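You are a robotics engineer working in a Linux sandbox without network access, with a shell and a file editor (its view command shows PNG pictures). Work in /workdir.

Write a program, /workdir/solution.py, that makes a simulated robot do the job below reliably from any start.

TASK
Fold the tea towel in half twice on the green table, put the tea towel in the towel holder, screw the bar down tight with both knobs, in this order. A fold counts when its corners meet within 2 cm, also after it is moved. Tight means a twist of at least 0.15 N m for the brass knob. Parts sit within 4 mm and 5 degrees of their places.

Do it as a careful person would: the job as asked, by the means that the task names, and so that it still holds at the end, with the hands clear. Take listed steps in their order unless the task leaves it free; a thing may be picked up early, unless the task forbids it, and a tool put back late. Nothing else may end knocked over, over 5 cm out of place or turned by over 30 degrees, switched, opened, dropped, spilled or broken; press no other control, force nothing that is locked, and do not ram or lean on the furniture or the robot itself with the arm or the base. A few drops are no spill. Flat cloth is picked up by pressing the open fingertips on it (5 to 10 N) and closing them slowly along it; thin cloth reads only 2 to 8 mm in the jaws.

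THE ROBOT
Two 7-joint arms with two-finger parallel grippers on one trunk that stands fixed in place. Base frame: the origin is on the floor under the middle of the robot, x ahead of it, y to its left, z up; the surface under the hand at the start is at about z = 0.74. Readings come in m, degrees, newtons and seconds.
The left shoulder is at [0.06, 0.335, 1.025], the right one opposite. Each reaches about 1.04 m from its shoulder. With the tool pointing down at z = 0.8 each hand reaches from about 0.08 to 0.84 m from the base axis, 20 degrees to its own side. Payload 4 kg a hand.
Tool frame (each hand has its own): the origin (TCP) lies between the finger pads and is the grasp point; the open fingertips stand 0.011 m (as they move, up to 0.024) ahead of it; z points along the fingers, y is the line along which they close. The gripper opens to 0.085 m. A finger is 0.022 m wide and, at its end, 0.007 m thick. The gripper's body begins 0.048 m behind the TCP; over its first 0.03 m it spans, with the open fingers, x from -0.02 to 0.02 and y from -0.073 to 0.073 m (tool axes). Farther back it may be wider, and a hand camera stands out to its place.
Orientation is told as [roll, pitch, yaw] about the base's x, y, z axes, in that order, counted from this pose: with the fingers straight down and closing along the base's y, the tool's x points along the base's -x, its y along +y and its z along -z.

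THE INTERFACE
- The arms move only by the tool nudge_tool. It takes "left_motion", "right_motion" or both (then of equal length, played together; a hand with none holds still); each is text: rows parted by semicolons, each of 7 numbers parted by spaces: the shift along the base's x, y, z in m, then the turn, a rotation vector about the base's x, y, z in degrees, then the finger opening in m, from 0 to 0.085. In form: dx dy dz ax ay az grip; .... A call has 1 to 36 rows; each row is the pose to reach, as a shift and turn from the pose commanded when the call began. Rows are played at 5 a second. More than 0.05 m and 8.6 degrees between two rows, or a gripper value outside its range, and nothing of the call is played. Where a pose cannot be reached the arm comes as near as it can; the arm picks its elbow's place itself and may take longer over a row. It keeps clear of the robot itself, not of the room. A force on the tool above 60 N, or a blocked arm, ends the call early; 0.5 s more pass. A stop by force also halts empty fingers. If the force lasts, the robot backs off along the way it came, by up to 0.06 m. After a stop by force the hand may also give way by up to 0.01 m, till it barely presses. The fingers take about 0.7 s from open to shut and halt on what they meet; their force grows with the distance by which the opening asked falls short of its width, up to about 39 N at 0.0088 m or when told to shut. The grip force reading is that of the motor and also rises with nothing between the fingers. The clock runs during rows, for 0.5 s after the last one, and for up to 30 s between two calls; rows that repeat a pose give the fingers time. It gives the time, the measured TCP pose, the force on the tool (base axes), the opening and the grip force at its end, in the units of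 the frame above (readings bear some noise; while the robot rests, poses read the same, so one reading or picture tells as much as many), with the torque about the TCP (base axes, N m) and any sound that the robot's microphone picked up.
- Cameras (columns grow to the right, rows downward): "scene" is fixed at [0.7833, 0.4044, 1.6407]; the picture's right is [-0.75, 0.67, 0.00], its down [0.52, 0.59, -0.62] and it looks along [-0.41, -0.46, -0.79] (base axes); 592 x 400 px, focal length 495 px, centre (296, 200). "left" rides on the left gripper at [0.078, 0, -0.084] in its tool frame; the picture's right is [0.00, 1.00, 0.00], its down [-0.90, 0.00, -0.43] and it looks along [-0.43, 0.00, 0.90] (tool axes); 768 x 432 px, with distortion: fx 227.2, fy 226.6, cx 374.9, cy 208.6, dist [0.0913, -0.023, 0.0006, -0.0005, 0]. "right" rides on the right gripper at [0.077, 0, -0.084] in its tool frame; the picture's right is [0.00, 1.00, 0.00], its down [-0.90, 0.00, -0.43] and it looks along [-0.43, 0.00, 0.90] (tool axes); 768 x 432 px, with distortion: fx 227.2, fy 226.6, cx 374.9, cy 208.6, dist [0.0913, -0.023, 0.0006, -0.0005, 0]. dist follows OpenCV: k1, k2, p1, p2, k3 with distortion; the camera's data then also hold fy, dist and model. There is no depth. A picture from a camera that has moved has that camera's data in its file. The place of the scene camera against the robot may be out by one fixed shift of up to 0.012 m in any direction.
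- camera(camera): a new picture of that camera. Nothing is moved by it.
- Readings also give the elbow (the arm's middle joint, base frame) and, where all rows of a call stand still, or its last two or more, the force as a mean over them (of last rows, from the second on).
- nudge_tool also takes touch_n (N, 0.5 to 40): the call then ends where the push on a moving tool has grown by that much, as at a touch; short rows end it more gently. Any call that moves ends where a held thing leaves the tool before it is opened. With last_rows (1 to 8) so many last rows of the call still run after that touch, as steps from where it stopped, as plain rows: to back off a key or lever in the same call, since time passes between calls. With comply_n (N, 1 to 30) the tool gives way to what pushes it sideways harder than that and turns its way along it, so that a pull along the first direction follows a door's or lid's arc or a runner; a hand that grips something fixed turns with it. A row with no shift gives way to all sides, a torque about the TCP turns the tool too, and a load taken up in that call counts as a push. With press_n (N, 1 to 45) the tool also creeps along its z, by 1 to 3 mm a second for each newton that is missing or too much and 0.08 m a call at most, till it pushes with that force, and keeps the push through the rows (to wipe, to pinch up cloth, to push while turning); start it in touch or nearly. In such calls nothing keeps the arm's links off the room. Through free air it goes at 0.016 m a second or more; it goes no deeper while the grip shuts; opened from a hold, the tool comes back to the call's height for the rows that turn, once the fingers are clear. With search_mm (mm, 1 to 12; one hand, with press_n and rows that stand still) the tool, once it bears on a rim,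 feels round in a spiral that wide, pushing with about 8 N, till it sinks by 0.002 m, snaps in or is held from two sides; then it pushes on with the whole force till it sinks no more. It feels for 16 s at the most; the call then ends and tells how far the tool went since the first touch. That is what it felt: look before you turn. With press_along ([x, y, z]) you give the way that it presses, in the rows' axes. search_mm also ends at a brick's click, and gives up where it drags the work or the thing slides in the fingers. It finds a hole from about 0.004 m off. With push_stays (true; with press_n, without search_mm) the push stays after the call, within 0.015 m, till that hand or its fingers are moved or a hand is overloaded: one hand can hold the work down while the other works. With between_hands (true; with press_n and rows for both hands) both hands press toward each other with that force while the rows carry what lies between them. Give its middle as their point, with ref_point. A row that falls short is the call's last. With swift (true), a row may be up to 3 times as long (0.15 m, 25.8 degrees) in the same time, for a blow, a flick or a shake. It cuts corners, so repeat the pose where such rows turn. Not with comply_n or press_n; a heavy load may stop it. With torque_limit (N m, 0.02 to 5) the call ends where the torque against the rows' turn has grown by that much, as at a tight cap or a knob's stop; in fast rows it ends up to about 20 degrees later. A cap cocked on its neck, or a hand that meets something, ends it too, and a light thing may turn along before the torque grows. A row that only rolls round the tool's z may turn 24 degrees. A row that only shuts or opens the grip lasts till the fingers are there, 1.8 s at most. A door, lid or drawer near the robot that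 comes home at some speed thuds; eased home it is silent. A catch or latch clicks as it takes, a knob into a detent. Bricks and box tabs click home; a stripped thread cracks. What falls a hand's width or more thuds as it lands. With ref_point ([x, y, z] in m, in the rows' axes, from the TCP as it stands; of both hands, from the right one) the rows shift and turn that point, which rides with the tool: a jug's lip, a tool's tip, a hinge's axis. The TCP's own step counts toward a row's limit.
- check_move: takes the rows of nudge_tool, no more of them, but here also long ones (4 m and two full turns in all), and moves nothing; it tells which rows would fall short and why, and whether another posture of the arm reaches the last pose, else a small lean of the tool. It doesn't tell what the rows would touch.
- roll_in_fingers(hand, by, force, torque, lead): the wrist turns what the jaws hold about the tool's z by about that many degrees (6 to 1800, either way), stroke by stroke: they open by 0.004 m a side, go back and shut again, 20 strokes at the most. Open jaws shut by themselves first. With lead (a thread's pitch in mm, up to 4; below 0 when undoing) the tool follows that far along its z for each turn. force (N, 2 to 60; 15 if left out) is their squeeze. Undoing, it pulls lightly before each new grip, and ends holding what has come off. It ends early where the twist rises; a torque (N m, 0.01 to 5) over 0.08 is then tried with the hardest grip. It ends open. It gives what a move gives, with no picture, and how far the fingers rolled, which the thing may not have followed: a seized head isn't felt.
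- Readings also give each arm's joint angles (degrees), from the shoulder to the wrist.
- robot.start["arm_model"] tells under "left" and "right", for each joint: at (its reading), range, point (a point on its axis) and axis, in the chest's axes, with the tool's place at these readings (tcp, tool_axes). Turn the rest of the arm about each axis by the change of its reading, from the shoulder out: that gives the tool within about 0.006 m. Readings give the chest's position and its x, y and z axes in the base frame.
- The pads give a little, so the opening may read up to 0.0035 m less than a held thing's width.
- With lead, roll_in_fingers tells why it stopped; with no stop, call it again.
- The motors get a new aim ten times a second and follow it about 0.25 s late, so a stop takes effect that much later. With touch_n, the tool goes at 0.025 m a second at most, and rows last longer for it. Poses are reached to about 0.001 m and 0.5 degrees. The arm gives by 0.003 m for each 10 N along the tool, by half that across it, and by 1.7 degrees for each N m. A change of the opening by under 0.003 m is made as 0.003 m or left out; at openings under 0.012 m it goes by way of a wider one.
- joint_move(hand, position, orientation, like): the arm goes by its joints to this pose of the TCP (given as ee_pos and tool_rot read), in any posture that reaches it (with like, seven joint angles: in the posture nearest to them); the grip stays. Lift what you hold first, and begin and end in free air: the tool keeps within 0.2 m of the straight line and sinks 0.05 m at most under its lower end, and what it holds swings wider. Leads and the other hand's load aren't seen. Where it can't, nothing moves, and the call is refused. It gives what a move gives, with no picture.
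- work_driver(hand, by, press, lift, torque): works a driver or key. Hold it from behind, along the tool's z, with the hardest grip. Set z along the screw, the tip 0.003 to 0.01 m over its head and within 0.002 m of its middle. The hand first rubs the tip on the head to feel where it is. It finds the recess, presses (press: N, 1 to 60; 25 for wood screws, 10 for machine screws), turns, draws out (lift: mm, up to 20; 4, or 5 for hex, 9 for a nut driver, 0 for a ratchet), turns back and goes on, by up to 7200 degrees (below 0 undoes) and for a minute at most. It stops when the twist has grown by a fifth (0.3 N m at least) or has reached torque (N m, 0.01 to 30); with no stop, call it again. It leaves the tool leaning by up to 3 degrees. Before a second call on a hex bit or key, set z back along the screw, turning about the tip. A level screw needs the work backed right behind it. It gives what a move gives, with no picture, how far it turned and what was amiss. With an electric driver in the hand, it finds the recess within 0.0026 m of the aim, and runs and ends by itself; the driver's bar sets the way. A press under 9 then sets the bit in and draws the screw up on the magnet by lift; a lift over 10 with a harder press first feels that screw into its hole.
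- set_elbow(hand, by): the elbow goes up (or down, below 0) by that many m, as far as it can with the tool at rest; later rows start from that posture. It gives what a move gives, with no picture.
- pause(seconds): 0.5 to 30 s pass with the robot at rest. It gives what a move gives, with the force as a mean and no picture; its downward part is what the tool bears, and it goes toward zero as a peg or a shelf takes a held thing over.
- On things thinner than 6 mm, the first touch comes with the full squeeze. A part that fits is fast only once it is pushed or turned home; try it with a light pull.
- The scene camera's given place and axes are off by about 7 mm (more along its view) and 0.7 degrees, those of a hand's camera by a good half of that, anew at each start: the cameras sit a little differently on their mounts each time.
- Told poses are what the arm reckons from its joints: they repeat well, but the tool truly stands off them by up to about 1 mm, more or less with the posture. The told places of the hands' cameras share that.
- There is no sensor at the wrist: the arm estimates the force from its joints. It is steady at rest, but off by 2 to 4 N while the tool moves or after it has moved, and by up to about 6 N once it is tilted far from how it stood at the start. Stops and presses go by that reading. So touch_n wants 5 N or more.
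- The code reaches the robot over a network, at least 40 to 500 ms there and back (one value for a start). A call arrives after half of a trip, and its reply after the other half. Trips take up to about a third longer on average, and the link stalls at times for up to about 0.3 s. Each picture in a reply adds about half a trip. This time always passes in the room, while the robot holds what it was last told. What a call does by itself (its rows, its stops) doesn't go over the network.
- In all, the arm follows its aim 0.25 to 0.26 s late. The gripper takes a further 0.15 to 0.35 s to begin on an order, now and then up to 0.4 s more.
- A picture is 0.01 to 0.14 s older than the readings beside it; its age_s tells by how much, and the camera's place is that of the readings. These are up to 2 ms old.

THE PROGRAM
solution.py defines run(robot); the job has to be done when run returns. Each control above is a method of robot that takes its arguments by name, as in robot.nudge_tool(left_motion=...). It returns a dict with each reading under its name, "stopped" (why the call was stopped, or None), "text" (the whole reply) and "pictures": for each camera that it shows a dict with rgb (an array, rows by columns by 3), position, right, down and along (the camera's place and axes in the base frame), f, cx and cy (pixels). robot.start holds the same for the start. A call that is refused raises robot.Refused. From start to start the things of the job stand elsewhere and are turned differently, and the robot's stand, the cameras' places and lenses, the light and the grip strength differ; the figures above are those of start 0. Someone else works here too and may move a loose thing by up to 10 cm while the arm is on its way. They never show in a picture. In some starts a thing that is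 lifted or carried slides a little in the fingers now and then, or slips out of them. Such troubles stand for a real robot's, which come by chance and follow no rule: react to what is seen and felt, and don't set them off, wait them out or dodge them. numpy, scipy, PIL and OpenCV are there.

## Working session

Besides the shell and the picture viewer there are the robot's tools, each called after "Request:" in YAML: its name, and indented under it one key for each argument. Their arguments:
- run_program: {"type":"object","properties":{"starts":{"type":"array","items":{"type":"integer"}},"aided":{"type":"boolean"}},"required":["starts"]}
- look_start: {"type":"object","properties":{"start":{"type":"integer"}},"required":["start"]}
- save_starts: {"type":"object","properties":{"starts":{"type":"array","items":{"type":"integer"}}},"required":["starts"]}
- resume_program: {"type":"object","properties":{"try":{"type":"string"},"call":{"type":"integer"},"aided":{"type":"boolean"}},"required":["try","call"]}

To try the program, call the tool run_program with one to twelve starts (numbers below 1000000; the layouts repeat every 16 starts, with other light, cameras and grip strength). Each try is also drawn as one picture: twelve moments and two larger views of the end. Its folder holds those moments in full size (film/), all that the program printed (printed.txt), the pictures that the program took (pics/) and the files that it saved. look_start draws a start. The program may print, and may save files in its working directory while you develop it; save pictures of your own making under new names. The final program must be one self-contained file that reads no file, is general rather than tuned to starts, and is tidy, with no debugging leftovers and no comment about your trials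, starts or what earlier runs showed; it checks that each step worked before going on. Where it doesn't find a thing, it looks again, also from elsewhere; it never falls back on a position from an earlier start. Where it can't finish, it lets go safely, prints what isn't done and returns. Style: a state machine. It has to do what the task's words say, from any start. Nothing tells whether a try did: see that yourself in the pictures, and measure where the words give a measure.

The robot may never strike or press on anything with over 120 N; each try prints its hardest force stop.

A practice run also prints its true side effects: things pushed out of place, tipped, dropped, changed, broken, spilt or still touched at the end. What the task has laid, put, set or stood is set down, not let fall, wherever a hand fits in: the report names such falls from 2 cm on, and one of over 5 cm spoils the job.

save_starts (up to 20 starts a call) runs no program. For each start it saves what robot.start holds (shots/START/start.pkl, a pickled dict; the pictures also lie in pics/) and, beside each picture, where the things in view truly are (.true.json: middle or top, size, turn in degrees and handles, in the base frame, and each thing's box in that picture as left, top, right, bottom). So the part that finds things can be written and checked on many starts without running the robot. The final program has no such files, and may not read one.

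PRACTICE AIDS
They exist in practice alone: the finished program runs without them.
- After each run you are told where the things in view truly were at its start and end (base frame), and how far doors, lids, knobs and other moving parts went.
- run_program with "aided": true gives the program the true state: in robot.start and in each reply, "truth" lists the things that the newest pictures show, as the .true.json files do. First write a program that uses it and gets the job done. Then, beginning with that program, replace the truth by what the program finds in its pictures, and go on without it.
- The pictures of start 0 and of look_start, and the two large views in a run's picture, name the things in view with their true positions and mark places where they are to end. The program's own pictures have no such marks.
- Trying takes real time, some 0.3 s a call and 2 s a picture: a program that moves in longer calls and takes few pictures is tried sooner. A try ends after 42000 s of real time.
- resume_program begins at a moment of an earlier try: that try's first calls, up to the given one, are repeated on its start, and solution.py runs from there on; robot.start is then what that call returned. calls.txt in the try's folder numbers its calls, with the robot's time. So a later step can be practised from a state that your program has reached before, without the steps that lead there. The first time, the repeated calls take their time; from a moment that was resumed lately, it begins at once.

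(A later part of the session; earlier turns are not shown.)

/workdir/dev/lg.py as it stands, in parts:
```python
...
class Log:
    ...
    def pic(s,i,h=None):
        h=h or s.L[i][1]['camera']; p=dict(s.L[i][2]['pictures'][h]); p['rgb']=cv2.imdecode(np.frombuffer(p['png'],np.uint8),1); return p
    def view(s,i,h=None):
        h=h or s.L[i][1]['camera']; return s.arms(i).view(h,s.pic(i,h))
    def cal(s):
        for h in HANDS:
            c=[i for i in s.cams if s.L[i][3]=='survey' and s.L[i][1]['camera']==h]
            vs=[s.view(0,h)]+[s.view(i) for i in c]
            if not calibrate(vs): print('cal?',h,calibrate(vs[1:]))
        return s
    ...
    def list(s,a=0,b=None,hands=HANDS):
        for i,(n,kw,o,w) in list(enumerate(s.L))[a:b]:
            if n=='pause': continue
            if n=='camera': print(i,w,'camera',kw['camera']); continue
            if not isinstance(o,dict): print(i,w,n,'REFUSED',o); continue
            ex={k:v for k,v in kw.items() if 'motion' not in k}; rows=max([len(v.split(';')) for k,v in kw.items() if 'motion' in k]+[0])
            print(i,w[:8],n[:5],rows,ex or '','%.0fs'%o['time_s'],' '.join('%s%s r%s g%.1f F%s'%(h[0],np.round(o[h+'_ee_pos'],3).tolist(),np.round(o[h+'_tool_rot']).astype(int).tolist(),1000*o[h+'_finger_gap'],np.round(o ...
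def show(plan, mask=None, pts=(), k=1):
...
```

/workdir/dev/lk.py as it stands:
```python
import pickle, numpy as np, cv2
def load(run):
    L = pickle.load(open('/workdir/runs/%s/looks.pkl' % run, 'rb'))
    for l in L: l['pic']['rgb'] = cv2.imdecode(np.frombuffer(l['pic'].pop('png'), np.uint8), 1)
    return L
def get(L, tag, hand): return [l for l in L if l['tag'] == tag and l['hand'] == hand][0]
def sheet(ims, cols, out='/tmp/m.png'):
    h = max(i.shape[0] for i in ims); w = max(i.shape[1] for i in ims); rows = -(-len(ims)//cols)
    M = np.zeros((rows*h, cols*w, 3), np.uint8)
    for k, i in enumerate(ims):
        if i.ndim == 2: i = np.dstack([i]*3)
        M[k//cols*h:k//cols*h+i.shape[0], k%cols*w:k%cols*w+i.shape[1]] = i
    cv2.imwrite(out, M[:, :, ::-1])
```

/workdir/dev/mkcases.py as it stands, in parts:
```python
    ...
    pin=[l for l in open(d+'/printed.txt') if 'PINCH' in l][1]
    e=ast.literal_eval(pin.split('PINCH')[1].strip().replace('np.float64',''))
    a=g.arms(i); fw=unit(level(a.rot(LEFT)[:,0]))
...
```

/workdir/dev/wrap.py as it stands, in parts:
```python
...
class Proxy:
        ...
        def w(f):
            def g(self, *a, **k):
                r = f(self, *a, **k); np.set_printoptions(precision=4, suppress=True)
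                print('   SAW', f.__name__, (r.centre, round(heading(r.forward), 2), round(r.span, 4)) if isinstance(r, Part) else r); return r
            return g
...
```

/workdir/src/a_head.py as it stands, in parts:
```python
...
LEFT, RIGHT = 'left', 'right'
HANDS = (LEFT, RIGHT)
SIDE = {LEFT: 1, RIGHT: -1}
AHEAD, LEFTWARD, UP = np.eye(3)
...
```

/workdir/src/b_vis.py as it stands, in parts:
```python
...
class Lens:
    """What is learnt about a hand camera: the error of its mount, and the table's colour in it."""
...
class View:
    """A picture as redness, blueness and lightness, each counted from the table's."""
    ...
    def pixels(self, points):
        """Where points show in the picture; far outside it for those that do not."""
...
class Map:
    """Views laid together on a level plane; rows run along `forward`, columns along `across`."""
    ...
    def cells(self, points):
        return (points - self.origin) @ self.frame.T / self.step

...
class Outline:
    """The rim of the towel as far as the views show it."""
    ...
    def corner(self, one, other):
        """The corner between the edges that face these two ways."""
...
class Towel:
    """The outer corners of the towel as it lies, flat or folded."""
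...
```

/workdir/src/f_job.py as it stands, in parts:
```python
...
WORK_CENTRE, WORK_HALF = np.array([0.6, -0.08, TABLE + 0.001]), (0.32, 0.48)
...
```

Request:
run_program:
  starts: [12,13,14,15,32,33,34,35,36,37,38,39]
  aided: true

```text
start 12: the program ran to its end; ended at 909 s after 444 calls; force stops 0; side effects: none; picture: runs/024_start12/film.png
truly, at the start (base frame, m): tea towel middle [0.585, 0.08, 0.741], its own corners [[0.802, -0.074, 0.741], [0.804, 0.237, 0.741], [0.366, 0.238, 0.741], [0.367, -0.077, 0.742]], 99% lying open; green table top [0.675, 0.29, 0.74], turned 90.0 degrees; towel holder top [0.515, -0.265, 0.748], turned -180.0 degrees; holder bar middle [0.508, -0.101, 0.748], turned 177.0 degrees; brass knob middle [0.73, -0.153, 0.749], turned 124.0 degrees; brass knob middle [0.77, -0.226, 0.749], turned 124.0 degrees; towel holder middle [0.515, -0.265, 0.772], turned -180.0 degrees
truly, at the end (base frame, m): tea towel middle [0.518, -0.248, 0.753], its own corners [[0.619, -0.179, 0.754], [0.611, -0.169, 0.749], [0.614, -0.169, 0.751], [0.618, -0.17, 0.754]], 25% lying open; towel holder top [0.515, -0.265, 0.748], turned 180.0 degrees; holder bar middle [0.516, -0.265, 0.786], turned 180.0 degrees; brass knob middle [0.677, -0.289, 0.751], turned 52.0 degrees; brass knob middle [0.373, -0.265, 0.803], turned 29.0 degrees; towel holder middle [0.515, -0.265, 0.772], turned 180.0 degrees; yellow t-shirt middle [0.601, 0.53, 0.742], its own corners (two of the hem, then the upper outer ends) [[0.369, 0.364, 0.742], [0.369, 0.697, 0.742], [0.716, 0.783, 0.743], [0.716, 0.278, 0.743]], the middle of its top edge [0.804, 0.53, 0.742], 100% lying open

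start 13: the program ran to its end; ended at 1243 s after 687 calls; force stops 0; side effects: none; picture: runs/024_start13/film.png
truly, at the start (base frame, m): tea towel middle [0.585, 0.08, 0.741], its own corners [[0.802, -0.074, 0.741], [0.804, 0.237, 0.741], [0.366, 0.238, 0.741], [0.367, -0.077, 0.742]], 99% lying open; green table top [0.675, 0.29, 0.74], turned 90.0 degrees; towel holder top [0.515, -0.265, 0.748], turned -180.0 degrees; holder bar middle [0.52, -0.109, 0.748], turned 175.0 degrees; brass knob middle [0.758, -0.139, 0.749], turned 71.0 degrees; brass knob middle [0.704, -0.208, 0.749], turned 121.0 degrees; towel holder middle [0.515, -0.265, 0.772], turned -180.0 degrees
truly, at the end (base frame, m): tea towel middle [0.516, -0.252, 0.752], its own corners [[0.609, -0.175, 0.755], [0.607, -0.167, 0.749], [0.608, -0.167, 0.751], [0.61, -0.165, 0.755]], 25% lying open; green table top [0.675, 0.29, 0.74], turned 90.0 degrees; towel holder top [0.515, -0.265, 0.748], turned 180.0 degrees; holder bar middle [0.515, -0.266, 0.786], turned 180.0 degrees; brass knob middle [0.62, -0.143, 0.751], turned -81.0 degrees; brass knob middle [0.373, -0.265, 0.803], turned -2.0 degrees; towel holder middle [0.515, -0.265, 0.772], turned 180.0 degrees; yellow t-shirt middle [0.601, 0.53, 0.742], its own corners (two of the hem, then the upper outer ends) [[0.369, 0.364, 0.742], [0.369, 0.697, 0.742], [0.716, 0.783, 0.743], [0.716, 0.278, 0.743]], the middle of its top edge [0.804, 0.53, 0.742], 100% lying open

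start 14: the program ran to its end; ended at 1491 s after 543 calls; force stops 0; side effects: none; picture: runs/024_start14/film.png
truly, at the start (base frame, m): tea towel middle [0.585, 0.08, 0.741], its own corners [[0.802, -0.075, 0.741], [0.804, 0.236, 0.741], [0.366, 0.237, 0.741], [0.367, -0.077, 0.742]], 99% lying open; green table top [0.675, 0.29, 0.74], turned 90.0 degrees; towel holder top [0.515, -0.265, 0.748], turned -180.0 degrees; holder bar middle [0.544, -0.1, 0.748], turned -178.0 degrees; brass knob middle [0.76, -0.169, 0.749], turned 74.0 degrees; brass knob middle [0.716, -0.17, 0.749], turned 83.0 degrees; towel holder middle [0.515, -0.265, 0.772], turned -180.0 degrees
truly, at the end (base frame, m): tea towel middle [0.512, -0.252, 0.752], its own corners [[0.614, -0.18, 0.755], [0.602, -0.17, 0.749], [0.604, -0.17, 0.751], [0.609, -0.171, 0.755]], 26% lying open; towel holder top [0.515, -0.265, 0.748], turned 180.0 degrees; holder bar middle [0.515, -0.266, 0.786], turned -180.0 degrees; brass knob middle [0.657, -0.266, 0.803], turned 90.0 degrees; brass knob middle [0.373, -0.265, 0.803], turned -16.0 degrees; towel holder middle [0.515, -0.265, 0.772], turned 180.0 degrees; yellow t-shirt middle [0.601, 0.53, 0.742], its own corners (two of the hem, then the upper outer ends) [[0.37, 0.363, 0.742], [0.37, 0.696, 0.742], [0.716, 0.782, 0.743], [0.716, 0.278, 0.743]], the middle of its top edge [0.804, 0.53, 0.742], 100% lying open

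start 15: the program ran to its end; ended at 1648 s after 603 calls; force stops 0; side effects: none; picture: runs/024_start15/film.png
truly, at the start (base frame, m): tea towel middle [0.585, 0.08, 0.741], its own corners [[0.802, -0.074, 0.741], [0.804, 0.237, 0.741], [0.366, 0.238, 0.741], [0.367, -0.077, 0.742]], 99% lying open; green table top [0.675, 0.29, 0.74], turned 90.0 degrees; towel holder top [0.515, -0.265, 0.748], turned -180.0 degrees; holder bar middle [0.524, -0.109, 0.748], turned 174.0 degrees; brass knob middle [0.712, -0.113, 0.749], turned 101.0 degrees; brass knob middle [0.736, -0.234, 0.749], turned 87.0 degrees; towel holder middle [0.515, -0.265, 0.772], turned -180.0 degrees
truly, at the end (base frame, m): tea towel middle [0.512, -0.262, 0.753], its own corners [[0.595, -0.177, 0.764], [0.593, -0.169, 0.749], [0.593, -0.165, 0.751], [0.593, -0.164, 0.757]], 25% lying open; green table top [0.675, 0.29, 0.74], turned 90.0 degrees; towel holder top [0.515, -0.266, 0.748], turned 180.0 degrees; holder bar middle [0.515, -0.267, 0.786], turned 180.0 degrees; brass knob middle [0.657, -0.266, 0.803], turned -113.0 degrees; brass knob middle [0.373, -0.265, 0.803], turned -14.0 degrees; towel holder middle [0.515, -0.266, 0.772], turned 180.0 degrees; yellow t-shirt middle [0.601, 0.53, 0.742], its own corners (two of the hem, then the upper outer ends) [[0.369, 0.364, 0.742], [0.369, 0.697, 0.742], [0.716, 0.783, 0.743], [0.716, 0.278, 0.743]], the middle of its top edge [0.804, 0.53, 0.742], 100% lying open

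start 32: the program ran to its end; ended at 414 s after 258 calls; force stops 0; side effects: none; picture: runs/024_start32/film.png
truly, at the start (base frame, m): tea towel middle [0.585, 0.08, 0.741], its own corners [[0.802, -0.074, 0.741], [0.804, 0.237, 0.741], [0.366, 0.238, 0.741], [0.367, -0.077, 0.742]], 99% lying open; green table top [0.675, 0.29, 0.74], turned 90.0 degrees; towel holder top [0.515, -0.265, 0.748], turned -180.0 degrees; holder bar middle [0.5, -0.097, 0.748], turned -179.0 degrees; brass knob middle [0.718, -0.122, 0.749], turned 95.0 degrees; brass knob middle [0.749, -0.182, 0.749], turned 97.0 degrees; towel holder middle [0.515, -0.265, 0.772], turned -180.0 degrees
truly, at the end (base frame, m): tea towel middle [0.585, 0.08, 0.741], its own corners [[0.802, -0.074, 0.741], [0.804, 0.237, 0.741], [0.366, 0.238, 0.741], [0.367, -0.077, 0.742]], 99% lying open; green table top [0.675, 0.29, 0.74], turned 90.0 degrees; towel holder top [0.515, -0.265, 0.748], turned -180.0 degrees; holder bar middle [0.515, -0.116, 0.748], turned 180.0 degrees; brass knob middle [0.718, -0.122, 0.749], turned 95.0 degrees; brass knob middle [0.749, -0.182, 0.749], turned 97.0 degrees; towel holder middle [0.515, -0.265, 0.772], turned -180.0 degrees; yellow t-shirt middle [0.601, 0.53, 0.742], its own corners (two of the hem, then the upper outer ends) [[0.369, 0.364, 0.742], [0.369, 0.697, 0.742], [0.716, 0.783, 0.743], [0.716, 0.278, 0.743]], the middle of its top edge [0.804, 0.53, 0.742], 100% lying open

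start 33: the program ran to its end; ended at 1365 s after 826 calls; force stops 0; side effects: none; picture: runs/024_start33/film.png
truly, at the start (base frame, m): tea towel middle [0.585, 0.08, 0.741], its own corners [[0.802, -0.074, 0.741], [0.804, 0.237, 0.741], [0.366, 0.238, 0.741], [0.367, -0.077, 0.742]], 99% lying open; green table top [0.675, 0.29, 0.74], turned 90.0 degrees; towel holder top [0.515, -0.265, 0.748], turned -180.0 degrees; holder bar middle [0.517, -0.117, 0.748], turned 177.0 degrees; brass knob middle [0.743, -0.156, 0.749], turned 117.0 degrees; brass knob middle [0.714, -0.248, 0.749], turned 73.0 degrees; towel holder middle [0.515, -0.265, 0.772], turned -180.0 degrees
truly, at the end (base frame, m): tea towel middle [0.513, -0.253, 0.752], its own corners [[0.617, -0.184, 0.755], [0.613, -0.178, 0.749], [0.614, -0.178, 0.751], [0.617, -0.177, 0.754]], 27% lying open; green table top [0.675, 0.29, 0.74], turned 90.0 degrees; towel holder top [0.515, -0.265, 0.748], turned 180.0 degrees; holder bar middle [0.514, -0.265, 0.786], turned 180.0 degrees; brass knob middle [0.622, -0.076, 0.749], turned 126.0 degrees; brass knob middle [0.373, -0.265, 0.803], turned -23.0 degrees; towel holder middle [0.515, -0.265, 0.772], turned 180.0 degrees; yellow t-shirt middle [0.601, 0.53, 0.742], its own corners (two of the hem, then the upper outer ends) [[0.369, 0.364, 0.742], [0.369, 0.697, 0.742], [0.716, 0.783, 0.743], [0.716, 0.278, 0.743]], the middle of its top edge [0.804, 0.53, 0.742], 100% lying open

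start 34: the program ran to its end; ended at 1205 s after 571 calls; force stops 0; side effects: none; picture: runs/024_start34/film.png
truly, at the start (base frame, m): tea towel middle [0.585, 0.08, 0.741], its own corners [[0.802, -0.074, 0.741], [0.804, 0.237, 0.741], [0.366, 0.238, 0.741], [0.367, -0.077, 0.742]], 99% lying open; green table top [0.675, 0.29, 0.74], turned 90.0 degrees; towel holder top [0.515, -0.265, 0.748], turned -180.0 degrees; holder bar middle [0.543, -0.095, 0.748], turned -180.0 degrees; brass knob middle [0.77, -0.172, 0.749], turned 67.0 degrees; brass knob middle [0.745, -0.125, 0.749], turned 75.0 degrees; towel holder middle [0.515, -0.265, 0.772], turned -180.0 degrees
truly, at the end (base frame, m): tea towel middle [0.506, -0.25, 0.754], its own corners [[0.585, -0.162, 0.765], [0.578, -0.162, 0.75], [0.58, -0.162, 0.76], [0.582, -0.151, 0.773]], 26% lying open; towel holder top [0.51, -0.264, 0.748], turned 179.0 degrees; holder bar middle [0.51, -0.263, 0.786], turned 179.0 degrees; brass knob middle [0.368, -0.262, 0.803], turned -23.0 degrees; brass knob middle [0.701, -0.141, 0.749], turned -97.0 degrees; towel holder middle [0.51, -0.264, 0.772], turned 179.0 degrees; yellow t-shirt middle [0.601, 0.53, 0.742], its own corners (two of the hem, then the upper outer ends) [[0.369, 0.364, 0.742], [0.369, 0.697, 0.742], [0.716, 0.783, 0.743], [0.716, 0.278, 0.743]], the middle of its top edge [0.804, 0.53, 0.742], 100% lying open

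start 35: the program ran to its end; ended at 926 s after 483 calls; force stops 0; side effects: none; picture: runs/024_start35/film.png
truly, at the start (base frame, m): tea towel middle [0.585, 0.08, 0.741], its own corners [[0.802, -0.074, 0.741], [0.804, 0.237, 0.741], [0.366, 0.238, 0.741], [0.367, -0.077, 0.742]], 99% lying open; green table top [0.675, 0.29, 0.74], turned 90.0 degrees; towel holder top [0.515, -0.265, 0.748], turned -180.0 degrees; holder bar middle [0.512, -0.113, 0.748], turned 174.0 degrees; brass knob middle [0.746, -0.096, 0.749], turned 69.0 degrees; brass knob middle [0.712, -0.143, 0.749], turned 83.0 degrees; towel holder middle [0.515, -0.265, 0.772], turned -180.0 degrees
truly, at the end (base frame, m): tea towel middle [0.513, -0.256, 0.753], its own corners [[0.6, -0.174, 0.76], [0.596, -0.166, 0.749], [0.597, -0.166, 0.751], [0.6, -0.165, 0.756]], 26% lying open; towel holder top [0.515, -0.265, 0.748], turned -180.0 degrees; holder bar middle [0.515, -0.264, 0.786], turned -180.0 degrees; brass knob middle [0.373, -0.265, 0.803], turned -24.0 degrees; brass knob middle [0.698, -0.226, 0.751], turned -130.0 degrees; towel holder middle [0.515, -0.265, 0.772], turned -180.0 degrees; yellow t-shirt middle [0.601, 0.53, 0.742], its own corners (two of the hem, then the upper outer ends) [[0.369, 0.364, 0.742], [0.369, 0.697, 0.742], [0.716, 0.783, 0.743], [0.716, 0.278, 0.743]], the middle of its top edge [0.804, 0.53, 0.742], 100% lying open

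start 36: the program ran to its end; ended at 1638 s after 790 calls; force stops 0; side effects: none; picture: runs/024_start36/film.png
truly, at the start (base frame, m): tea towel middle [0.585, 0.08, 0.741], its own corners [[0.802, -0.074, 0.741], [0.804, 0.237, 0.741], [0.366, 0.238, 0.741], [0.367, -0.077, 0.742]], 99% lying open; green table top [0.675, 0.29, 0.74], turned 90.0 degrees; towel holder top [0.515, -0.265, 0.748], turned -180.0 degrees; holder bar middle [0.514, -0.119, 0.748], turned -178.0 degrees; brass knob middle [0.726, -0.111, 0.749], turned 80.0 degrees; brass knob middle [0.754, -0.249, 0.749], turned 66.0 degrees; towel holder middle [0.515, -0.265, 0.772], turned -180.0 degrees
truly, at the end (base frame, m): tea towel middle [0.513, -0.254, 0.752], its own corners [[0.609, -0.168, 0.756], [0.594, -0.168, 0.749], [0.607, -0.18, 0.751], [0.602, -0.158, 0.774]], 27% lying open; green table top [0.675, 0.29, 0.74], turned 90.0 degrees; towel holder top [0.515, -0.265, 0.748], turned 180.0 degrees; holder bar middle [0.516, -0.265, 0.786], turned -180.0 degrees; brass knob middle [0.657, -0.265, 0.803], turned 141.0 degrees; brass knob middle [0.373, -0.265, 0.803], turned -162.0 degrees; towel holder middle [0.515, -0.265, 0.772], turned 180.0 degrees; yellow t-shirt middle [0.601, 0.53, 0.742], its own corners (two of the hem, then the upper outer ends) [[0.369, 0.364, 0.742], [0.369, 0.697, 0.742], [0.716, 0.783, 0.743], [0.716, 0.278, 0.743]], the middle of its top edge [0.804, 0.53, 0.742], 100% lying open

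start 37: the program ran to its end; ended at 1409 s after 539 calls; force stops 0; side effects: none; picture: runs/024_start37/film.png
truly, at the start (base frame, m): tea towel middle [0.585, 0.08, 0.741], its own corners [[0.802, -0.074, 0.741], [0.804, 0.237, 0.741], [0.366, 0.238, 0.741], [0.367, -0.077, 0.742]], 99% lying open; green table top [0.675, 0.29, 0.74], turned 90.0 degrees; towel holder top [0.515, -0.265, 0.748], turned -180.0 degrees; holder bar middle [0.515, -0.109, 0.748], turned -176.0 degrees; brass knob middle [0.759, -0.148, 0.749], turned 118.0 degrees; brass knob middle [0.72, -0.228, 0.749], turned 94.0 degrees; towel holder middle [0.515, -0.265, 0.772], turned -180.0 degrees
truly, at the end (base frame, m): tea towel middle [0.509, -0.25, 0.752], its own corners [[0.598, -0.17, 0.759], [0.594, -0.162, 0.757], [0.596, -0.162, 0.759], [0.599, -0.161, 0.764]], 26% lying open; green table top [0.675, 0.29, 0.74], turned 90.0 degrees; towel holder top [0.516, -0.265, 0.748], turned -180.0 degrees; holder bar middle [0.516, -0.264, 0.786], turned -180.0 degrees; brass knob middle [0.658, -0.264, 0.803], turned -66.0 degrees; brass knob middle [0.374, -0.265, 0.803], turned -1.0 degrees; towel holder middle [0.516, -0.265, 0.772], turned -180.0 degrees; yellow t-shirt middle [0.601, 0.53, 0.742], its own corners (two of the hem, then the upper outer ends) [[0.369, 0.364, 0.742], [0.369, 0.697, 0.742], [0.716, 0.783, 0.743], [0.716, 0.278, 0.743]], the middle of its top edge [0.804, 0.53, 0.742], 100% lying open

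start 38: the program ran to its end; ended at 1224 s after 505 calls; force stops 0; side effects: none; picture: runs/024_start38/film.png
truly, at the start (base frame, m): tea towel middle [0.585, 0.08, 0.741], its own corners [[0.802, -0.074, 0.741], [0.804, 0.237, 0.741], [0.366, 0.238, 0.741], [0.367, -0.077, 0.742]], 99% lying open; green table top [0.675, 0.29, 0.74], turned 90.0 degrees; towel holder top [0.515, -0.265, 0.748], turned -180.0 degrees; holder bar middle [0.595, -0.1, 0.748], turned 180.0 degrees; brass knob middle [0.758, -0.15, 0.749], turned 64.0 degrees; brass knob middle [0.765, -0.226, 0.749], turned 62.0 degrees; towel holder middle [0.515, -0.265, 0.772], turned -180.0 degrees
truly, at the end (base frame, m): tea towel middle [0.514, -0.255, 0.752], its own corners [[0.617, -0.183, 0.754], [0.609, -0.174, 0.749], [0.611, -0.175, 0.75], [0.616, -0.174, 0.753]], 26% lying open; towel holder top [0.515, -0.265, 0.748], turned -180.0 degrees; holder bar middle [0.516, -0.266, 0.786], turned -180.0 degrees; brass knob middle [0.657, -0.265, 0.803], turned -39.0 degrees; brass knob middle [0.373, -0.265, 0.803], turned -21.0 degrees; towel holder middle [0.515, -0.265, 0.772], turned -180.0 degrees; yellow t-shirt middle [0.601, 0.53, 0.742], its own corners (two of the hem, then the upper outer ends) [[0.369, 0.364, 0.742], [0.369, 0.697, 0.742], [0.716, 0.783, 0.743], [0.716, 0.278, 0.743]], the middle of its top edge [0.804, 0.53, 0.742], 100% lying open

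start 39: the program ran to its end; ended at 978 s after 543 calls; force stops 0; side effects: none; picture: runs/024_start39/film.png
truly, at the start (base frame, m): tea towel middle [0.585, 0.08, 0.741], its own corners [[0.802, -0.074, 0.741], [0.804, 0.237, 0.741], [0.366, 0.238, 0.741], [0.367, -0.077, 0.742]], 99% lying open; green table top [0.675, 0.29, 0.74], turned 90.0 degrees; towel holder top [0.515, -0.265, 0.748], turned -180.0 degrees; holder bar middle [0.5, -0.105, 0.748], turned -176.0 degrees; brass knob middle [0.695, -0.098, 0.749], turned 69.0 degrees; brass knob middle [0.712, -0.163, 0.749], turned 119.0 degrees; towel holder middle [0.515, -0.265, 0.772], turned -180.0 degrees
truly, at the end (base frame, m): tea towel middle [0.515, -0.255, 0.753], its own corners [[0.604, -0.177, 0.754], [0.599, -0.169, 0.749], [0.6, -0.169, 0.751], [0.604, -0.167, 0.752]], 25% lying open; towel holder top [0.515, -0.265, 0.748], turned 180.0 degrees; holder bar middle [0.514, -0.264, 0.786], turned 180.0 degrees; brass knob middle [0.373, -0.265, 0.803], turned -74.0 degrees; brass knob middle [0.712, -0.163, 0.749], turned 119.0 degrees; towel holder middle [0.515, -0.265, 0.772], turned 180.0 degrees; yellow t-shirt middle [0.601, 0.53, 0.742], its own corners (two of the hem, then the upper outer ends) [[0.369, 0.364, 0.742], [0.369, 0.697, 0.742], [0.716, 0.783, 0.743], [0.716, 0.278, 0.743]], the middle of its top edge [0.804, 0.53, 0.742], 100% lying open
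```

```bash
cd /workdir; grep -v 'PARTS\|SAW find_end\|SAW find_holder\|^\.\.\.' runs/024_start32/printed.txt | sed 's/np.float64//g; s/, /,/g' | cut -c1-170 | head -60
```

```text
variant 6
>> survey call 0 t=0 real=0
>> clear_way call 18 t=44 real=159
>> fold_once call 18 t=44 real=160
   TRUE fold_once c1 [0.804,0.237,0.741] rel [[-438,1,0],[-437,-314,1],[-2,-311,0]] max 538 top 0.753
fold_once: the towel has moved
>> check_towel call 26 t=53 real=194
   TRUE check_towel c1 [0.804,0.237,0.741] rel [[-438,1,0],[-437,-314,1],[-2,-311,0]] max 538 top 0.753
>> clear_way call 30 t=57 real=211
   SAW find_bar (array([[ 0.3584,-0.1002, 0.756 ],
       [ 0.642 ,-0.0953, 0.756 ]]),True)
>> fold_once call 38 t=72 real=262
   TRUE fold_once c1 [0.804,0.237,0.741] rel [[-438,1,0],[-437,-314,1],[-2,-311,0]] max 538 top 0.753
fold_once: the towel has moved
>> check_towel call 47 t=89 real=313
   TRUE check_towel c1 [0.804,0.237,0.741] rel [[-438,1,0],[-437,-314,1],[-2,-311,0]] max 538 top 0.753
>> clear_way call 51 t=92 real=329
   SAW find_bar (array([[ 0.3588,-0.1003, 0.756 ],
       [ 0.6415,-0.0958, 0.756 ]]),True)
>> fold_once call 59 t=106 real=373
   TRUE fold_once c1 [0.804,0.237,0.741] rel [[-438,1,0],[-437,-314,1],[-2,-311,0]] max 538 top 0.753
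fold_once: the towel has moved
>> check_towel call 68 t=122 real=417
   TRUE check_towel c1 [0.804,0.237,0.741] rel [[-438,1,0],[-437,-314,1],[-2,-311,0]] max 538 top 0.753
>> clear_way call 72 t=125 real=429
>> fold_once call 72 t=125 real=429
   TRUE fold_once c1 [0.804,0.237,0.741] rel [[-438,1,0],[-437,-314,1],[-2,-311,0]] max 538 top 0.753
fold_once: the towel has moved
>> check_towel call 80 t=136 real=457
   TRUE check_towel c1 [0.804,0.237,0.741] rel [[-438,1,0],[-437,-314,1],[-2,-311,0]] max 538 top 0.753
>> clear_way call 84 t=139 real=471
   SAW find_bar (array([[ 0.3582,-0.1001, 0.756 ],
       [ 0.6419,-0.0951, 0.756 ]]),True)
>> fold_once call 92 t=154 real=521
   TRUE fold_once c1 [0.804,0.237,0.741] rel [[-438,1,0],[-437,-314,1],[-2,-311,0]] max 538 top 0.753
fold_once: the towel has moved
>> check_towel call 101 t=170 real=575
   TRUE check_towel c1 [0.804,0.237,0.741] rel [[-438,1,0],[-437,-314,1],[-2,-311,0]] max 538 top 0.753
>> clear_way call 105 t=173 real=591
   SAW find_bar (array([[ 0.3585,-0.1003, 0.756 ],
       [ 0.6422,-0.0948, 0.756 ]]),True)
>> fold_once call 113 t=187 real=640
   TRUE fold_once c1 [0.804,0.237,0.741] rel [[-438,1,0],[-437,-314,1],[-2,-311,0]] max 538 top 0.753
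fold_once: the towel has moved
>> check_towel call 122 t=202 real=691
   TRUE check_towel c1 [0.804,0.237,0.741] rel [[-438,1,0],[-437,-314,1],[-2,-311,0]] max 538 top 0.753
>> clear_way call 126 t=205 real=706
   SAW find_bar (array([[ 0.3585,-0.1002, 0.756 ],
       [ 0.6421,-0.0948, 0.756 ]]),True)
>> fold_once call 134 t=220 real=756
   TRUE fold_once c1 [0.804,0.237,0.741] rel [[-438,1,0],[-437,-314,1],[-2,-311,0]] max 538 top 0.753
fold_once: the towel has moved
>> check_towel call 143 t=236 real=810
   TRUE check_towel c1 [0.804,0.237,0.741] rel [[-438,1,0],[-437,-314,1],[-2,-311,0]] max 538 top 0.753
>> clear_way call 147 t=239 real=822
   SAW find_bar (array([[ 0.3587,-0.1003, 0.756 ],
       [ 0.6423,-0.0945, 0.756 ]]),True)
>> fold_once call 155 t=252 real=867
   TRUE fold_once c1 [0.804,0.237,0.741] rel [[-438,1,0],[-437,-314,1],[-2,-311,0]] max 538 top 0.753
fold_once: the towel has moved
```

```bash
cd /workdir; for s in 12 13 33 34 35 39; do echo "== $s"; sed -n '/>> lay_bar/,$p' runs/024_start$s/printed.txt | grep -v 'PARTS\|SAW \|^\.\.\.\|^>>\|TRUE\|went since\|sank and' | sed 's/np.float64//g; s/, /,/g' | cut -c1-150 | uniq -c | sed 's/^ *//' | head -34; done
```

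```text
== 12
1        [ 0.6501,-0.109 , 0.756 ]]),True)
1    LIE 0 0 [([0.73,-0.153,0.749],0,124.0)]
1 set_knob: TEST DROP
1    LIE 0 0 [([0.77,-0.226,0.749],0,124.0)]
1    NOTE 264 fingers rolled: 850.0
1    NOTE 264 strokes: 6
1    NOTE 265 fingers rolled: 900.0
1    NOTE 265 strokes: 6
1    NOTE 266 fingers rolled: 399.0
1    NOTE 266 strokes: 5
1    NOTE 266 stopped: the twist at the wrist rose to the torque asked for
1 tighten_knob: TEST UNDO
1 take_knob_off: the left hand fell short of its aim
1    NOTE 293 stops so far: 1
1    NOTE 293 stopped in row 1 (right hand): the arm was blocked (hand on the other arm); the commanded pose is now the measured one
1 letting go: stopped in row 1 (right hand): the arm was blocked (hand on the other arm); the commanded pose is now the measured one
1    NOTE 294 stops so far: 1
1    NOTE 295 stops so far: 1
1    NOTE 298 stops so far: 1
1    NOTE 301 stops so far: 1
1    NOTE 304 stops so far: 1
1    NOTE 307 stops so far: 1
1 take_knob_off: the left hand fell short of its aim
1    NOTE 309 stops so far: 1
1    NOTE 310 stops so far: 2
1    NOTE 310 stopped in row 1 (right hand): the arm was blocked (hand on the other arm); the commanded pose is now the measured one
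1 letting go: stopped in row 1 (right hand): the arm was blocked (hand on the other arm); the commanded pose is now the measured one
1    NOTE 311 stops so far: 2
1    NOTE 312 stops so far: 2
1    NOTE 315 stops so far: 2
1    NOTE 318 stops so far: 2
1    NOTE 321 stops so far: 2
1    NOTE 324 stops so far: 2
1    NOTE 327 stops so far: 2
== 13
1        [ 0.6623,-0.1211, 0.756 ]]),True)
1 lay_bar: TEST DROP
1        [ 0.687 ,-0.0344, 0.756 ]]),True)
1    LIE 0 0 [([0.758,-0.139,0.749],0,71.0)]
1 set_knob: the knob has moved
1    LIE 0 0 [([0.72,-0.104,0.749],0,69.0)]
1 set_knob: TEST DROP
1    LIE 60 -50 [([0.688,-0.224,0.751],90,40.0)]
1 set_knob: the knob has moved
6 set_knob: a knob cannot be found
1    LIE 0 0 [([0.706,-0.207,0.749],0,121.0)]
1    NOTE 543 fingers rolled: 850.0
1    NOTE 543 strokes: 6
1    NOTE 544 fingers rolled: 900.0
1    NOTE 544 strokes: 6
1    NOTE 545 fingers rolled: 424.0
1    NOTE 545 strokes: 5
1    NOTE 545 stopped: the twist at the wrist rose to the torque asked for
1    LIE 60 -50 [([0.687,-0.224,0.751],90,43.0)]
1    LIE 60 -80 [([0.627,-0.075,0.752],60,30.0)]
1    NOTE 621 stopped (right hand): the held thing left the tool; the commanded pose is now the measured one
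2 set_knob: a knob cannot be found
1 Not done: tighten the second knob
1 END t=1243 real=5407
== 33
1        [ 0.6582,-0.1248, 0.756 ]]),True)
1 lay_bar: TEST DROP
1        [ 0.6856,-0.0134, 0.7615]]),False)
1        [ 0.684 ,-0.033 , 0.7616]]),False)
1        [ 0.688 ,-0.031 , 0.7617]]),False)
1        [ 0.686 ,-0.031 , 0.7618]]),False)
1        [ 0.6883,-0.056 , 0.756 ]]),True)
1    LIE 0 0 [([0.743,-0.156,0.749],0,117.0)]
1 set_knob: TEST DROP
1    LIE 90 120 [([0.734,-0.196,0.751],90,-147.0)]
1    LIE 0 0 [([0.714,-0.248,0.749],0,73.0)]
1    NOTE 511 fingers rolled: 850.0
1    NOTE 511 strokes: 6
1    NOTE 512 fingers rolled: 900.0
1    NOTE 512 strokes: 6
1    NOTE 513 fingers rolled: 399.0
1    NOTE 513 strokes: 5
1    NOTE 513 stopped: the twist at the wrist rose to the torque asked for
10 set_knob: a knob cannot be found
1 Not done: tighten the second knob
1 END t=1365 real=6008
== 34
1        [ 0.6851,-0.093 , 0.756 ]]),True)
1 lay_bar: TEST DROP
1        [ 0.686 ,-0.009 , 0.7617]]),False)
1        [ 0.69  ,-0.027 , 0.7514]]),False)
1 lay_bar: the fingers met something on the way down
1        [ 0.776 ,-0.055 , 0.7615]]),False)
1        [ 0.6913,-0.0508, 0.756 ]]),True)
1    LIE 0 0 [([0.745,-0.125,0.749],0,75.0)]
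1 set_knob: TEST DROP
1    LIE 0 0 [([0.77,-0.172,0.749],0,67.0)]
1    NOTE 443 fingers rolled: 850.0
1    NOTE 443 strokes: 6
1    NOTE 444 fingers rolled: 900.0
1    NOTE 444 strokes: 6
1    NOTE 445 fingers rolled: 399.0
1    NOTE 445 strokes: 5
1    NOTE 445 stopped: the twist at the wrist rose to the torque asked for
1 tighten_knob: the left hand fell short of its aim
1 take_knob_off: the left hand fell short of its aim
1    NOTE 469 stops so far: 1
1    NOTE 469 stopped in row 1 (right hand): the arm was blocked (hand on the other arm); the commanded pose is now the measured one
1 letting go: stopped in row 1 (right hand): the arm was blocked (hand on the other arm); the commanded pose is now the measured one
1    NOTE 470 stops so far: 1
1    NOTE 471 stops so far: 1
1    NOTE 474 stops so far: 1
1    NOTE 477 stops so far: 1
1    NOTE 480 stops so far: 1
1 take_knob_off: the left hand fell short of its aim
1    NOTE 482 stops so far: 1
1    NOTE 483 stops so far: 2
1    NOTE 483 stopped in row 1 (right hand): the arm was blocked (hand on the other arm); the commanded pose is now the measured one
1 letting go: stopped in row 1 (right hand): the arm was blocked (hand on the other arm); the commanded pose is now the measured one
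1    NOTE 484 stops so far: 2
1    NOTE 485 stops so far: 2
== 35
1        [ 0.6528,-0.1284, 0.756 ]]),True)
1    LIE 0 0 [([0.712,-0.143,0.749],0,83.0)]
1 set_knob: TEST DROP
1    LIE 0 0 [([0.746,-0.096,0.749],0,69.0)]
1    NOTE 257 fingers rolled: 850.0
1    NOTE 257 strokes: 6
1    NOTE 258 fingers rolled: 900.0
1    NOTE 258 strokes: 6
1    NOTE 259 fingers rolled: 476.0
1    NOTE 259 strokes: 8
1    NOTE 259 stopped: the twist at the wrist rose to the torque asked for
1 tighten_knob: the left hand fell short of its aim
1    NOTE 279 left hand out of reach,approached as far as the arm can: row 12 (row 12: the arm would meet the other arm; short by 0.026 m and 0.0 degree
1 take_knob_off: the left hand fell short of its aim
1    NOTE 281 right hand out of reach,approached as far as the arm can: row 1 (row 1: the arm would meet the other arm; short by 0.009 m and 0.0 degrees
9 set_knob: the studs do not show where they should
1 Not done: tighten the first knob; tighten the second knob
1 END t=926 real=4900
== 39
1        [ 0.6434,-0.0946, 0.756 ]]),True)
1    LIE 0 0 [([0.695,-0.098,0.749],0,69.0)]
1 set_knob: TEST DROP
1    LIE 0 0 [([0.694,-0.099,0.749],0,20.0)]
1    NOTE 268 fingers rolled: 850.0
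1    NOTE 268 strokes: 6
1    NOTE 269 fingers rolled: 720.0
1    NOTE 269 strokes: 5
1    NOTE 270 fingers rolled: 632.0
1    NOTE 270 strokes: 6
1    NOTE 270 stopped: the twist at the wrist rose to the torque asked for
1 tighten_knob: TEST UNDO
1 take_knob_off: the left hand fell short of its aim
9 set_knob: the studs do not show where they should
1 Not done: tighten the first knob; tighten the second knob
1 END t=978 real=4861
```

```bash
cd /workdir; cat > /tmp/a.py <<'E'
exec(open('/workdir/dev/lg.py').read())
g=Log('024_start32').cal()
g.list(18,31)
ims=[]
for i in [c for c in g.cams if 20<c<31]:
    h=g.L[i][1]['camera']; v=g.view(i)
    if g.L[i][3]=='fold_once':
        near=np.array([.366,.238 if h==LEFT else -.077,.741])
        o=Outline([v],near,(.12,.12)); c=o.corner(-AHEAD,SIDE[h]*LEFTWARD); print(i,h,c)
        ims.append(show(o.plan,o.mask,[c],2))
o=Outline([g.view(29),g.view(30)],WORK_CENTRE,WORK_HALF); t=Towel(o); print(t.corners)
ims.append(show(o.plan,o.mask,t.corners,1)[100:640,250:733])
sheet(ims,3)
E
python3 /tmp/a.py
```

```text
18 survey camera right
19 fold_onc nudge 3  47s l[0.38,0.201,0.814] r[0,0,-93] g47.3 F[0,0,-1] r[0.332,0.012,0.814] r[0,0,87] g47.3 F[1,-1,0] 
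21 fold_once camera left
23 fold_once camera right
25 fold_onc nudge 2  52s l[0.381,0.201,0.86] r[0,0,-93] g47.3 F[-1,2,-2] 
26 fold_onc nudge 2  53s r[0.332,0.011,0.861] r[0,0,87] g47.3 F[0,-2,-1] 
27 check_to nudge 7  56s l[0.579,0.182,0.95] r[0,0,-90] g85.2 F[0,0,0] r[0.58,-0.062,0.949] r[0,0,90] g85.2 F[0,-1,-1] 
29 check_towel camera left
30 check_towel camera right
21 left [0.367 0.238 0.741]
23 right [ 0.367 -0.077  0.741]
[[ 0.331  -0.0719  0.741 ]
 [ 0.8024 -0.0757  0.741 ]
 [ 0.8029  0.237   0.741 ]
 [ 0.367   0.238   0.741 ]]
```

View /tmp/m.png

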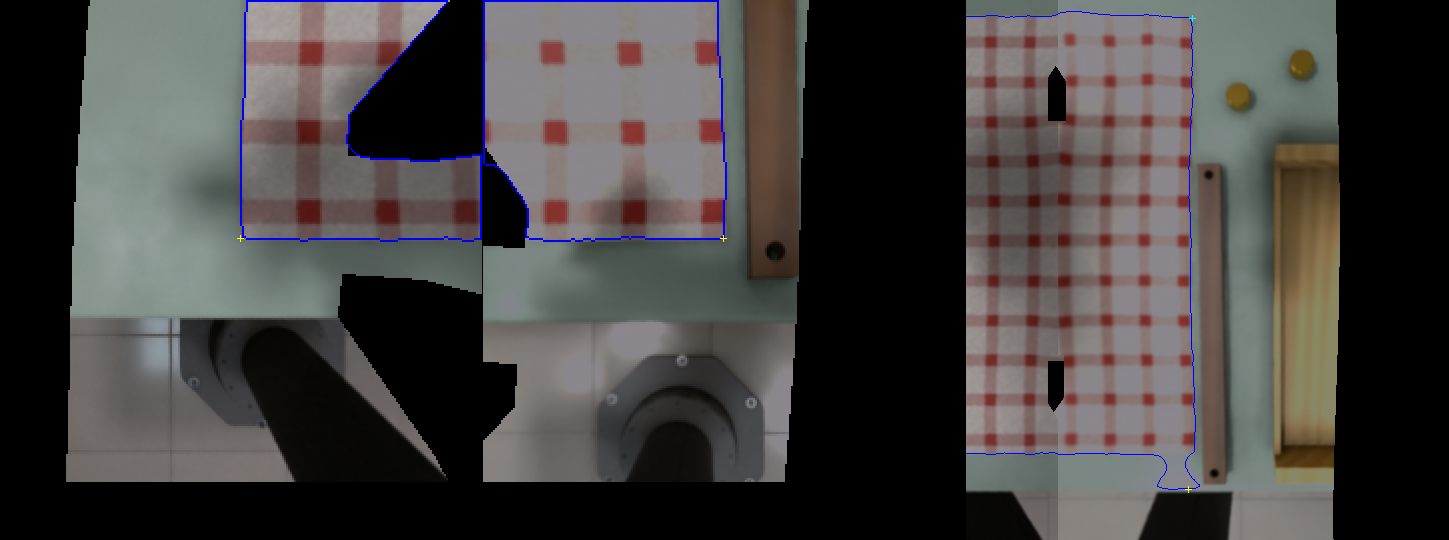

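```bash
cd /workdir; cat > /tmp/a.py <<'E'
exec(open('/workdir/dev/lg.py').read())
g=Log('024_start32').cal()
v=g.view(30); print(g.lenses[RIGHT].table, g.lenses[LEFT].table)
plan=Map([v],np.array([.40,-.06,.741]),(.1,.1))
for x in np.arange(.33,.42,.005):
    c=plan.cells(np.array([x,-.055,.741])).astype(int); u,w=v.pixels(np.array([[x,-.055,.741]]))
    print('%.3f r%.3f b%.3f l%.2f'%(x,plan.red[c[0],c[1]],plan.blue[c[0],c[1]],plan.light[c[0],c[1]]),g.pic(30)['rgb'][int(w[0]),int(u[0])])
sheet([g.pic(30)['rgb'],g.pic(23)['rgb']],2)
E
python3 /tmp/a.py; ls shots | sort -n | tr '\n' ' '
```

```text
[-0.1236 -0.0914  5.5163] [-0.1446 -0.0881  5.2662]
0.330 r0.022 b0.029 l-0.28 [246 255 254]
0.335 r0.107 b0.090 l0.04 [252 255 255]
0.340 r0.101 b0.092 l0.04 [248 254 254]
0.345 r0.093 b0.091 l0.04 [245 254 254]
0.350 r0.087 b0.092 l0.04 [245 255 255]
0.355 r0.074 b0.090 l0.04 [240 255 254]
0.360 r0.061 b0.083 l0.04 [239 255 253]
0.365 r0.077 b0.079 l0.04 [247 255 254]
0.370 r0.124 b0.090 l0.04 [255 255 255]
0.375 r0.126 b0.075 l0.04 [255 255 251]
0.380 r0.180 b0.029 l-0.02 [253 239 224]
0.385 r0.156 b0.045 l0.00 [255 255 248]
0.390 r0.124 b0.091 l0.04 [253 253 253]
0.395 r0.122 b0.094 l0.04 [254 254 255]
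0.400 r0.124 b0.091 l0.04 [255 255 255]
0.405 r0.124 b0.091 l0.04 [254 254 254]
0.410 r0.124 b0.091 l0.04 [255 255 254]
0.415 r0.129 b0.069 l0.03 [255 248 238]
0 1 2 3 4 5 6 7 8 9 10 11 12 13 14 15 
```

View /tmp/m.png

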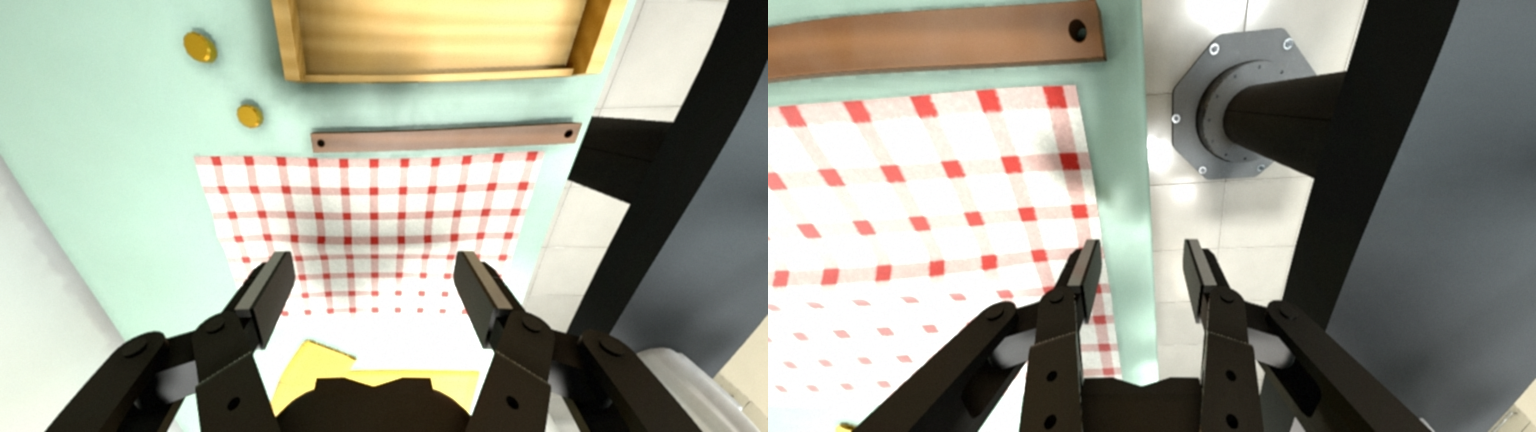

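Request:
save_starts:
  starts: [100,101,102,103,104,105,106,107,108,109,110,111,112,113,114,115,116,117,118,119]

```text
shots/100: start.pkl, pics/000_scene.true.json, pics/000_right.true.json, pics/000_left.true.json
shots/101: start.pkl, pics/000_scene.true.json, pics/000_right.true.json, pics/000_left.true.json
shots/102: start.pkl, pics/000_scene.true.json, pics/000_right.true.json, pics/000_left.true.json
shots/103: start.pkl, pics/000_scene.true.json, pics/000_right.true.json, pics/000_left.true.json
shots/104: start.pkl, pics/000_scene.true.json, pics/000_right.true.json, pics/000_left.true.json
shots/105: start.pkl, pics/000_scene.true.json, pics/000_right.true.json, pics/000_left.true.json
shots/106: start.pkl, pics/000_scene.true.json, pics/000_right.true.json, pics/000_left.true.json
shots/107: start.pkl, pics/000_scene.true.json, pics/000_right.true.json, pics/000_left.true.json
shots/108: start.pkl, pics/000_scene.true.json, pics/000_right.true.json, pics/000_left.true.json
shots/109: start.pkl, pics/000_scene.true.json, pics/000_right.true.json, pics/000_left.true.json
shots/110: start.pkl, pics/000_scene.true.json, pics/000_right.true.json, pics/000_left.true.json
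shots/111: start.pkl, pics/000_scene.true.json, pics/000_right.true.json, pics/000_left.true.json
shots/112: start.pkl, pics/000_scene.true.json, pics/000_right.true.json, pics/000_left.true.json
shots/113: start.pkl, pics/000_scene.true.json, pics/000_right.true.json, pics/000_left.true.json
shots/114: start.pkl, pics/000_scene.true.json, pics/000_right.true.json, pics/000_left.true.json
shots/115: start.pkl, pics/000_scene.true.json, pics/000_right.true.json, pics/000_left.true.json
shots/116: start.pkl, pics/000_scene.true.json, pics/000_right.true.json, pics/000_left.true.json
shots/117: start.pkl, pics/000_scene.true.json, pics/000_right.true.json, pics/000_left.true.json
shots/118: start.pkl, pics/000_scene.true.json, pics/000_right.true.json, pics/000_left.true.json
shots/119: start.pkl, pics/000_scene.true.json, pics/000_right.true.json, pics/000_left.true.json
```

Request:
save_starts:
  starts: [120,121,122,123,124,125,126,127,128,129,130,131,132,133,134,135,136,137,138,139]

```text
shots/120: start.pkl, pics/000_scene.true.json, pics/000_right.true.json, pics/000_left.true.json
shots/121: start.pkl, pics/000_scene.true.json, pics/000_right.true.json, pics/000_left.true.json
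shots/122: start.pkl, pics/000_scene.true.json, pics/000_right.true.json, pics/000_left.true.json
shots/123: start.pkl, pics/000_scene.true.json, pics/000_right.true.json, pics/000_left.true.json
shots/124: start.pkl, pics/000_scene.true.json, pics/000_right.true.json, pics/000_left.true.json
shots/125: start.pkl, pics/000_scene.true.json, pics/000_right.true.json, pics/000_left.true.json
shots/126: start.pkl, pics/000_scene.true.json, pics/000_right.true.json, pics/000_left.true.json
shots/127: start.pkl, pics/000_scene.true.json, pics/000_right.true.json, pics/000_left.true.json
shots/128: start.pkl, pics/000_scene.true.json, pics/000_right.true.json, pics/000_left.true.json
shots/129: start.pkl, pics/000_scene.true.json, pics/000_right.true.json, pics/000_left.true.json
shots/130: start.pkl, pics/000_scene.true.json, pics/000_right.true.json, pics/000_left.true.json
shots/131: start.pkl, pics/000_scene.true.json, pics/000_right.true.json, pics/000_left.true.json
shots/132: start.pkl, pics/000_scene.true.json, pics/000_right.true.json, pics/000_left.true.json
shots/133: start.pkl, pics/000_scene.true.json, pics/000_right.true.json, pics/000_left.true.json
shots/134: start.pkl, pics/000_scene.true.json, pics/000_right.true.json, pics/000_left.true.json
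shots/135: start.pkl, pics/000_scene.true.json, pics/000_right.true.json, pics/000_left.true.json
shots/136: start.pkl, pics/000_scene.true.json, pics/000_right.true.json, pics/000_left.true.json
shots/137: start.pkl, pics/000_scene.true.json, pics/000_right.true.json, pics/000_left.true.json
shots/138: start.pkl, pics/000_scene.true.json, pics/000_right.true.json, pics/000_left.true.json
shots/139: start.pkl, pics/000_scene.true.json, pics/000_right.true.json, pics/000_left.true.json
```

```bash
cd /workdir; cat > /tmp/a.py <<'E'
exec(open('/workdir/dev/lg.py').read())
import glob
res=[]
for s in list(range(16))+list(range(100,140)):
    st=pickle.load(open('shots/%d/start.pkl'%s,'rb'))
    for h in HANDS:
        p=st['pictures'][h]; L=Lens(); v=View(p,L,[]); G=np.exp(L.table[2])-4
        res.append((G,s,h,L.table[0],L.table[1],p['rgb']))
res.sort(key=lambda r:-r[0])
print([(int(r[0]),r[1],r[2][0]) for r in res[:14]]); print([(int(r[0]),r[1],r[2][0]) for r in res[-8:]]); print(np.percentile([r[0] for r in res],[5,25,50,75,95]))
print('red',np.percentile([r[3] for r in res],[0,5,50,95,100]),'blue',np.percentile([r[4] for r in res],[0,5,50,95,100]))
ims=[]
for r in res[:6]+res[-3:]:
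    im=cv2.resize(r[5],(512,288),interpolation=cv2.INTER_AREA); cv2.putText(im,'%d %s G%d'%(r[1],r[2],r[0]),(4,280),0,.6,(255,255,0),2); ims.append(im)
sheet(ims,3)
# is exposure fixed within a start?
for run in ('024_start32','024_start12'):
    g=Log(run); out=[]
    for i in [c for c in g.cams if g.L[c][1]['camera']==RIGHT][:14]:
        v=g.view(i); u,w=v.pixels(np.array([[.70,-.2,.74],[.45,-.135,.74]])); im=g.pic(i)['rgb']
        out.append([int(im[int(b),int(a),1]) if 0<a<767 and 0<b<431 else -1 for a,b in zip(u,w)])
    print(run,out)
for r in sorted(glob.glob('runs/024_*')):
    g=Log(r[5:]); [g.view(0,h) for h in HANDS]; print(r[-7:],[int(np.exp(g.lenses[h].table[2])-4) for h in HANDS],end=' ')
E
python3 /tmp/a.py
```

```text
[(224, 113, 'l'), (221, 122, 'l'), (204, 2, 'l'), (200, 4, 'l'), (200, 128, 'l'), (199, 14, 'l'), (199, 127, 'l'), (199, 102, 'l'), (195, 113, 'r'), (192, 116, 'r'), (192, 133, 'l'), (190, 119, 'l'), (190, 108, 'l'), (187, 0, 'l')]
[(118, 129, 'r'), (115, 120, 'r'), (112, 108, 'r'), (107, 100, 'r'), (103, 0, 'r'), (102, 10, 'r'), (99, 132, 'r'), (80, 12, 'r')]
[113.9878 143.6933 160.4066 171.6251 199.6689]
red [-0.2028 -0.1687 -0.1218 -0.055   0.0283] blue [-0.23   -0.1421 -0.096  -0.0405  0.001 ]
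024_start32 [[238, 255], [208, 254], [-1, 231], [-1, -1], [200, 255], [219, 238], [227, 255], [-1, 208], [192, 246], [227, 248], [229, 254], [-1, 222], [190, 242], [-1, 227]]
024_start12 [[113, 98], [104, 99], [-1, 76], [110, 99], [104, 115], [-1, 81], [-1, 60], [109, 109], [-1, 23], [111, 103], [108, 113], [-1, 56], [-1, 57], [111, 108]]
start12 [133, 80] start13 [144, 152] start14 [199, 148] start15 [144, 148] start32 [189, 244] start33 [178, 147] start34 [198, 164] start35 [159, 133] start36 [158, 167] start37 [161, 131] start38 [169, 76] start39 [151, 133] 
```

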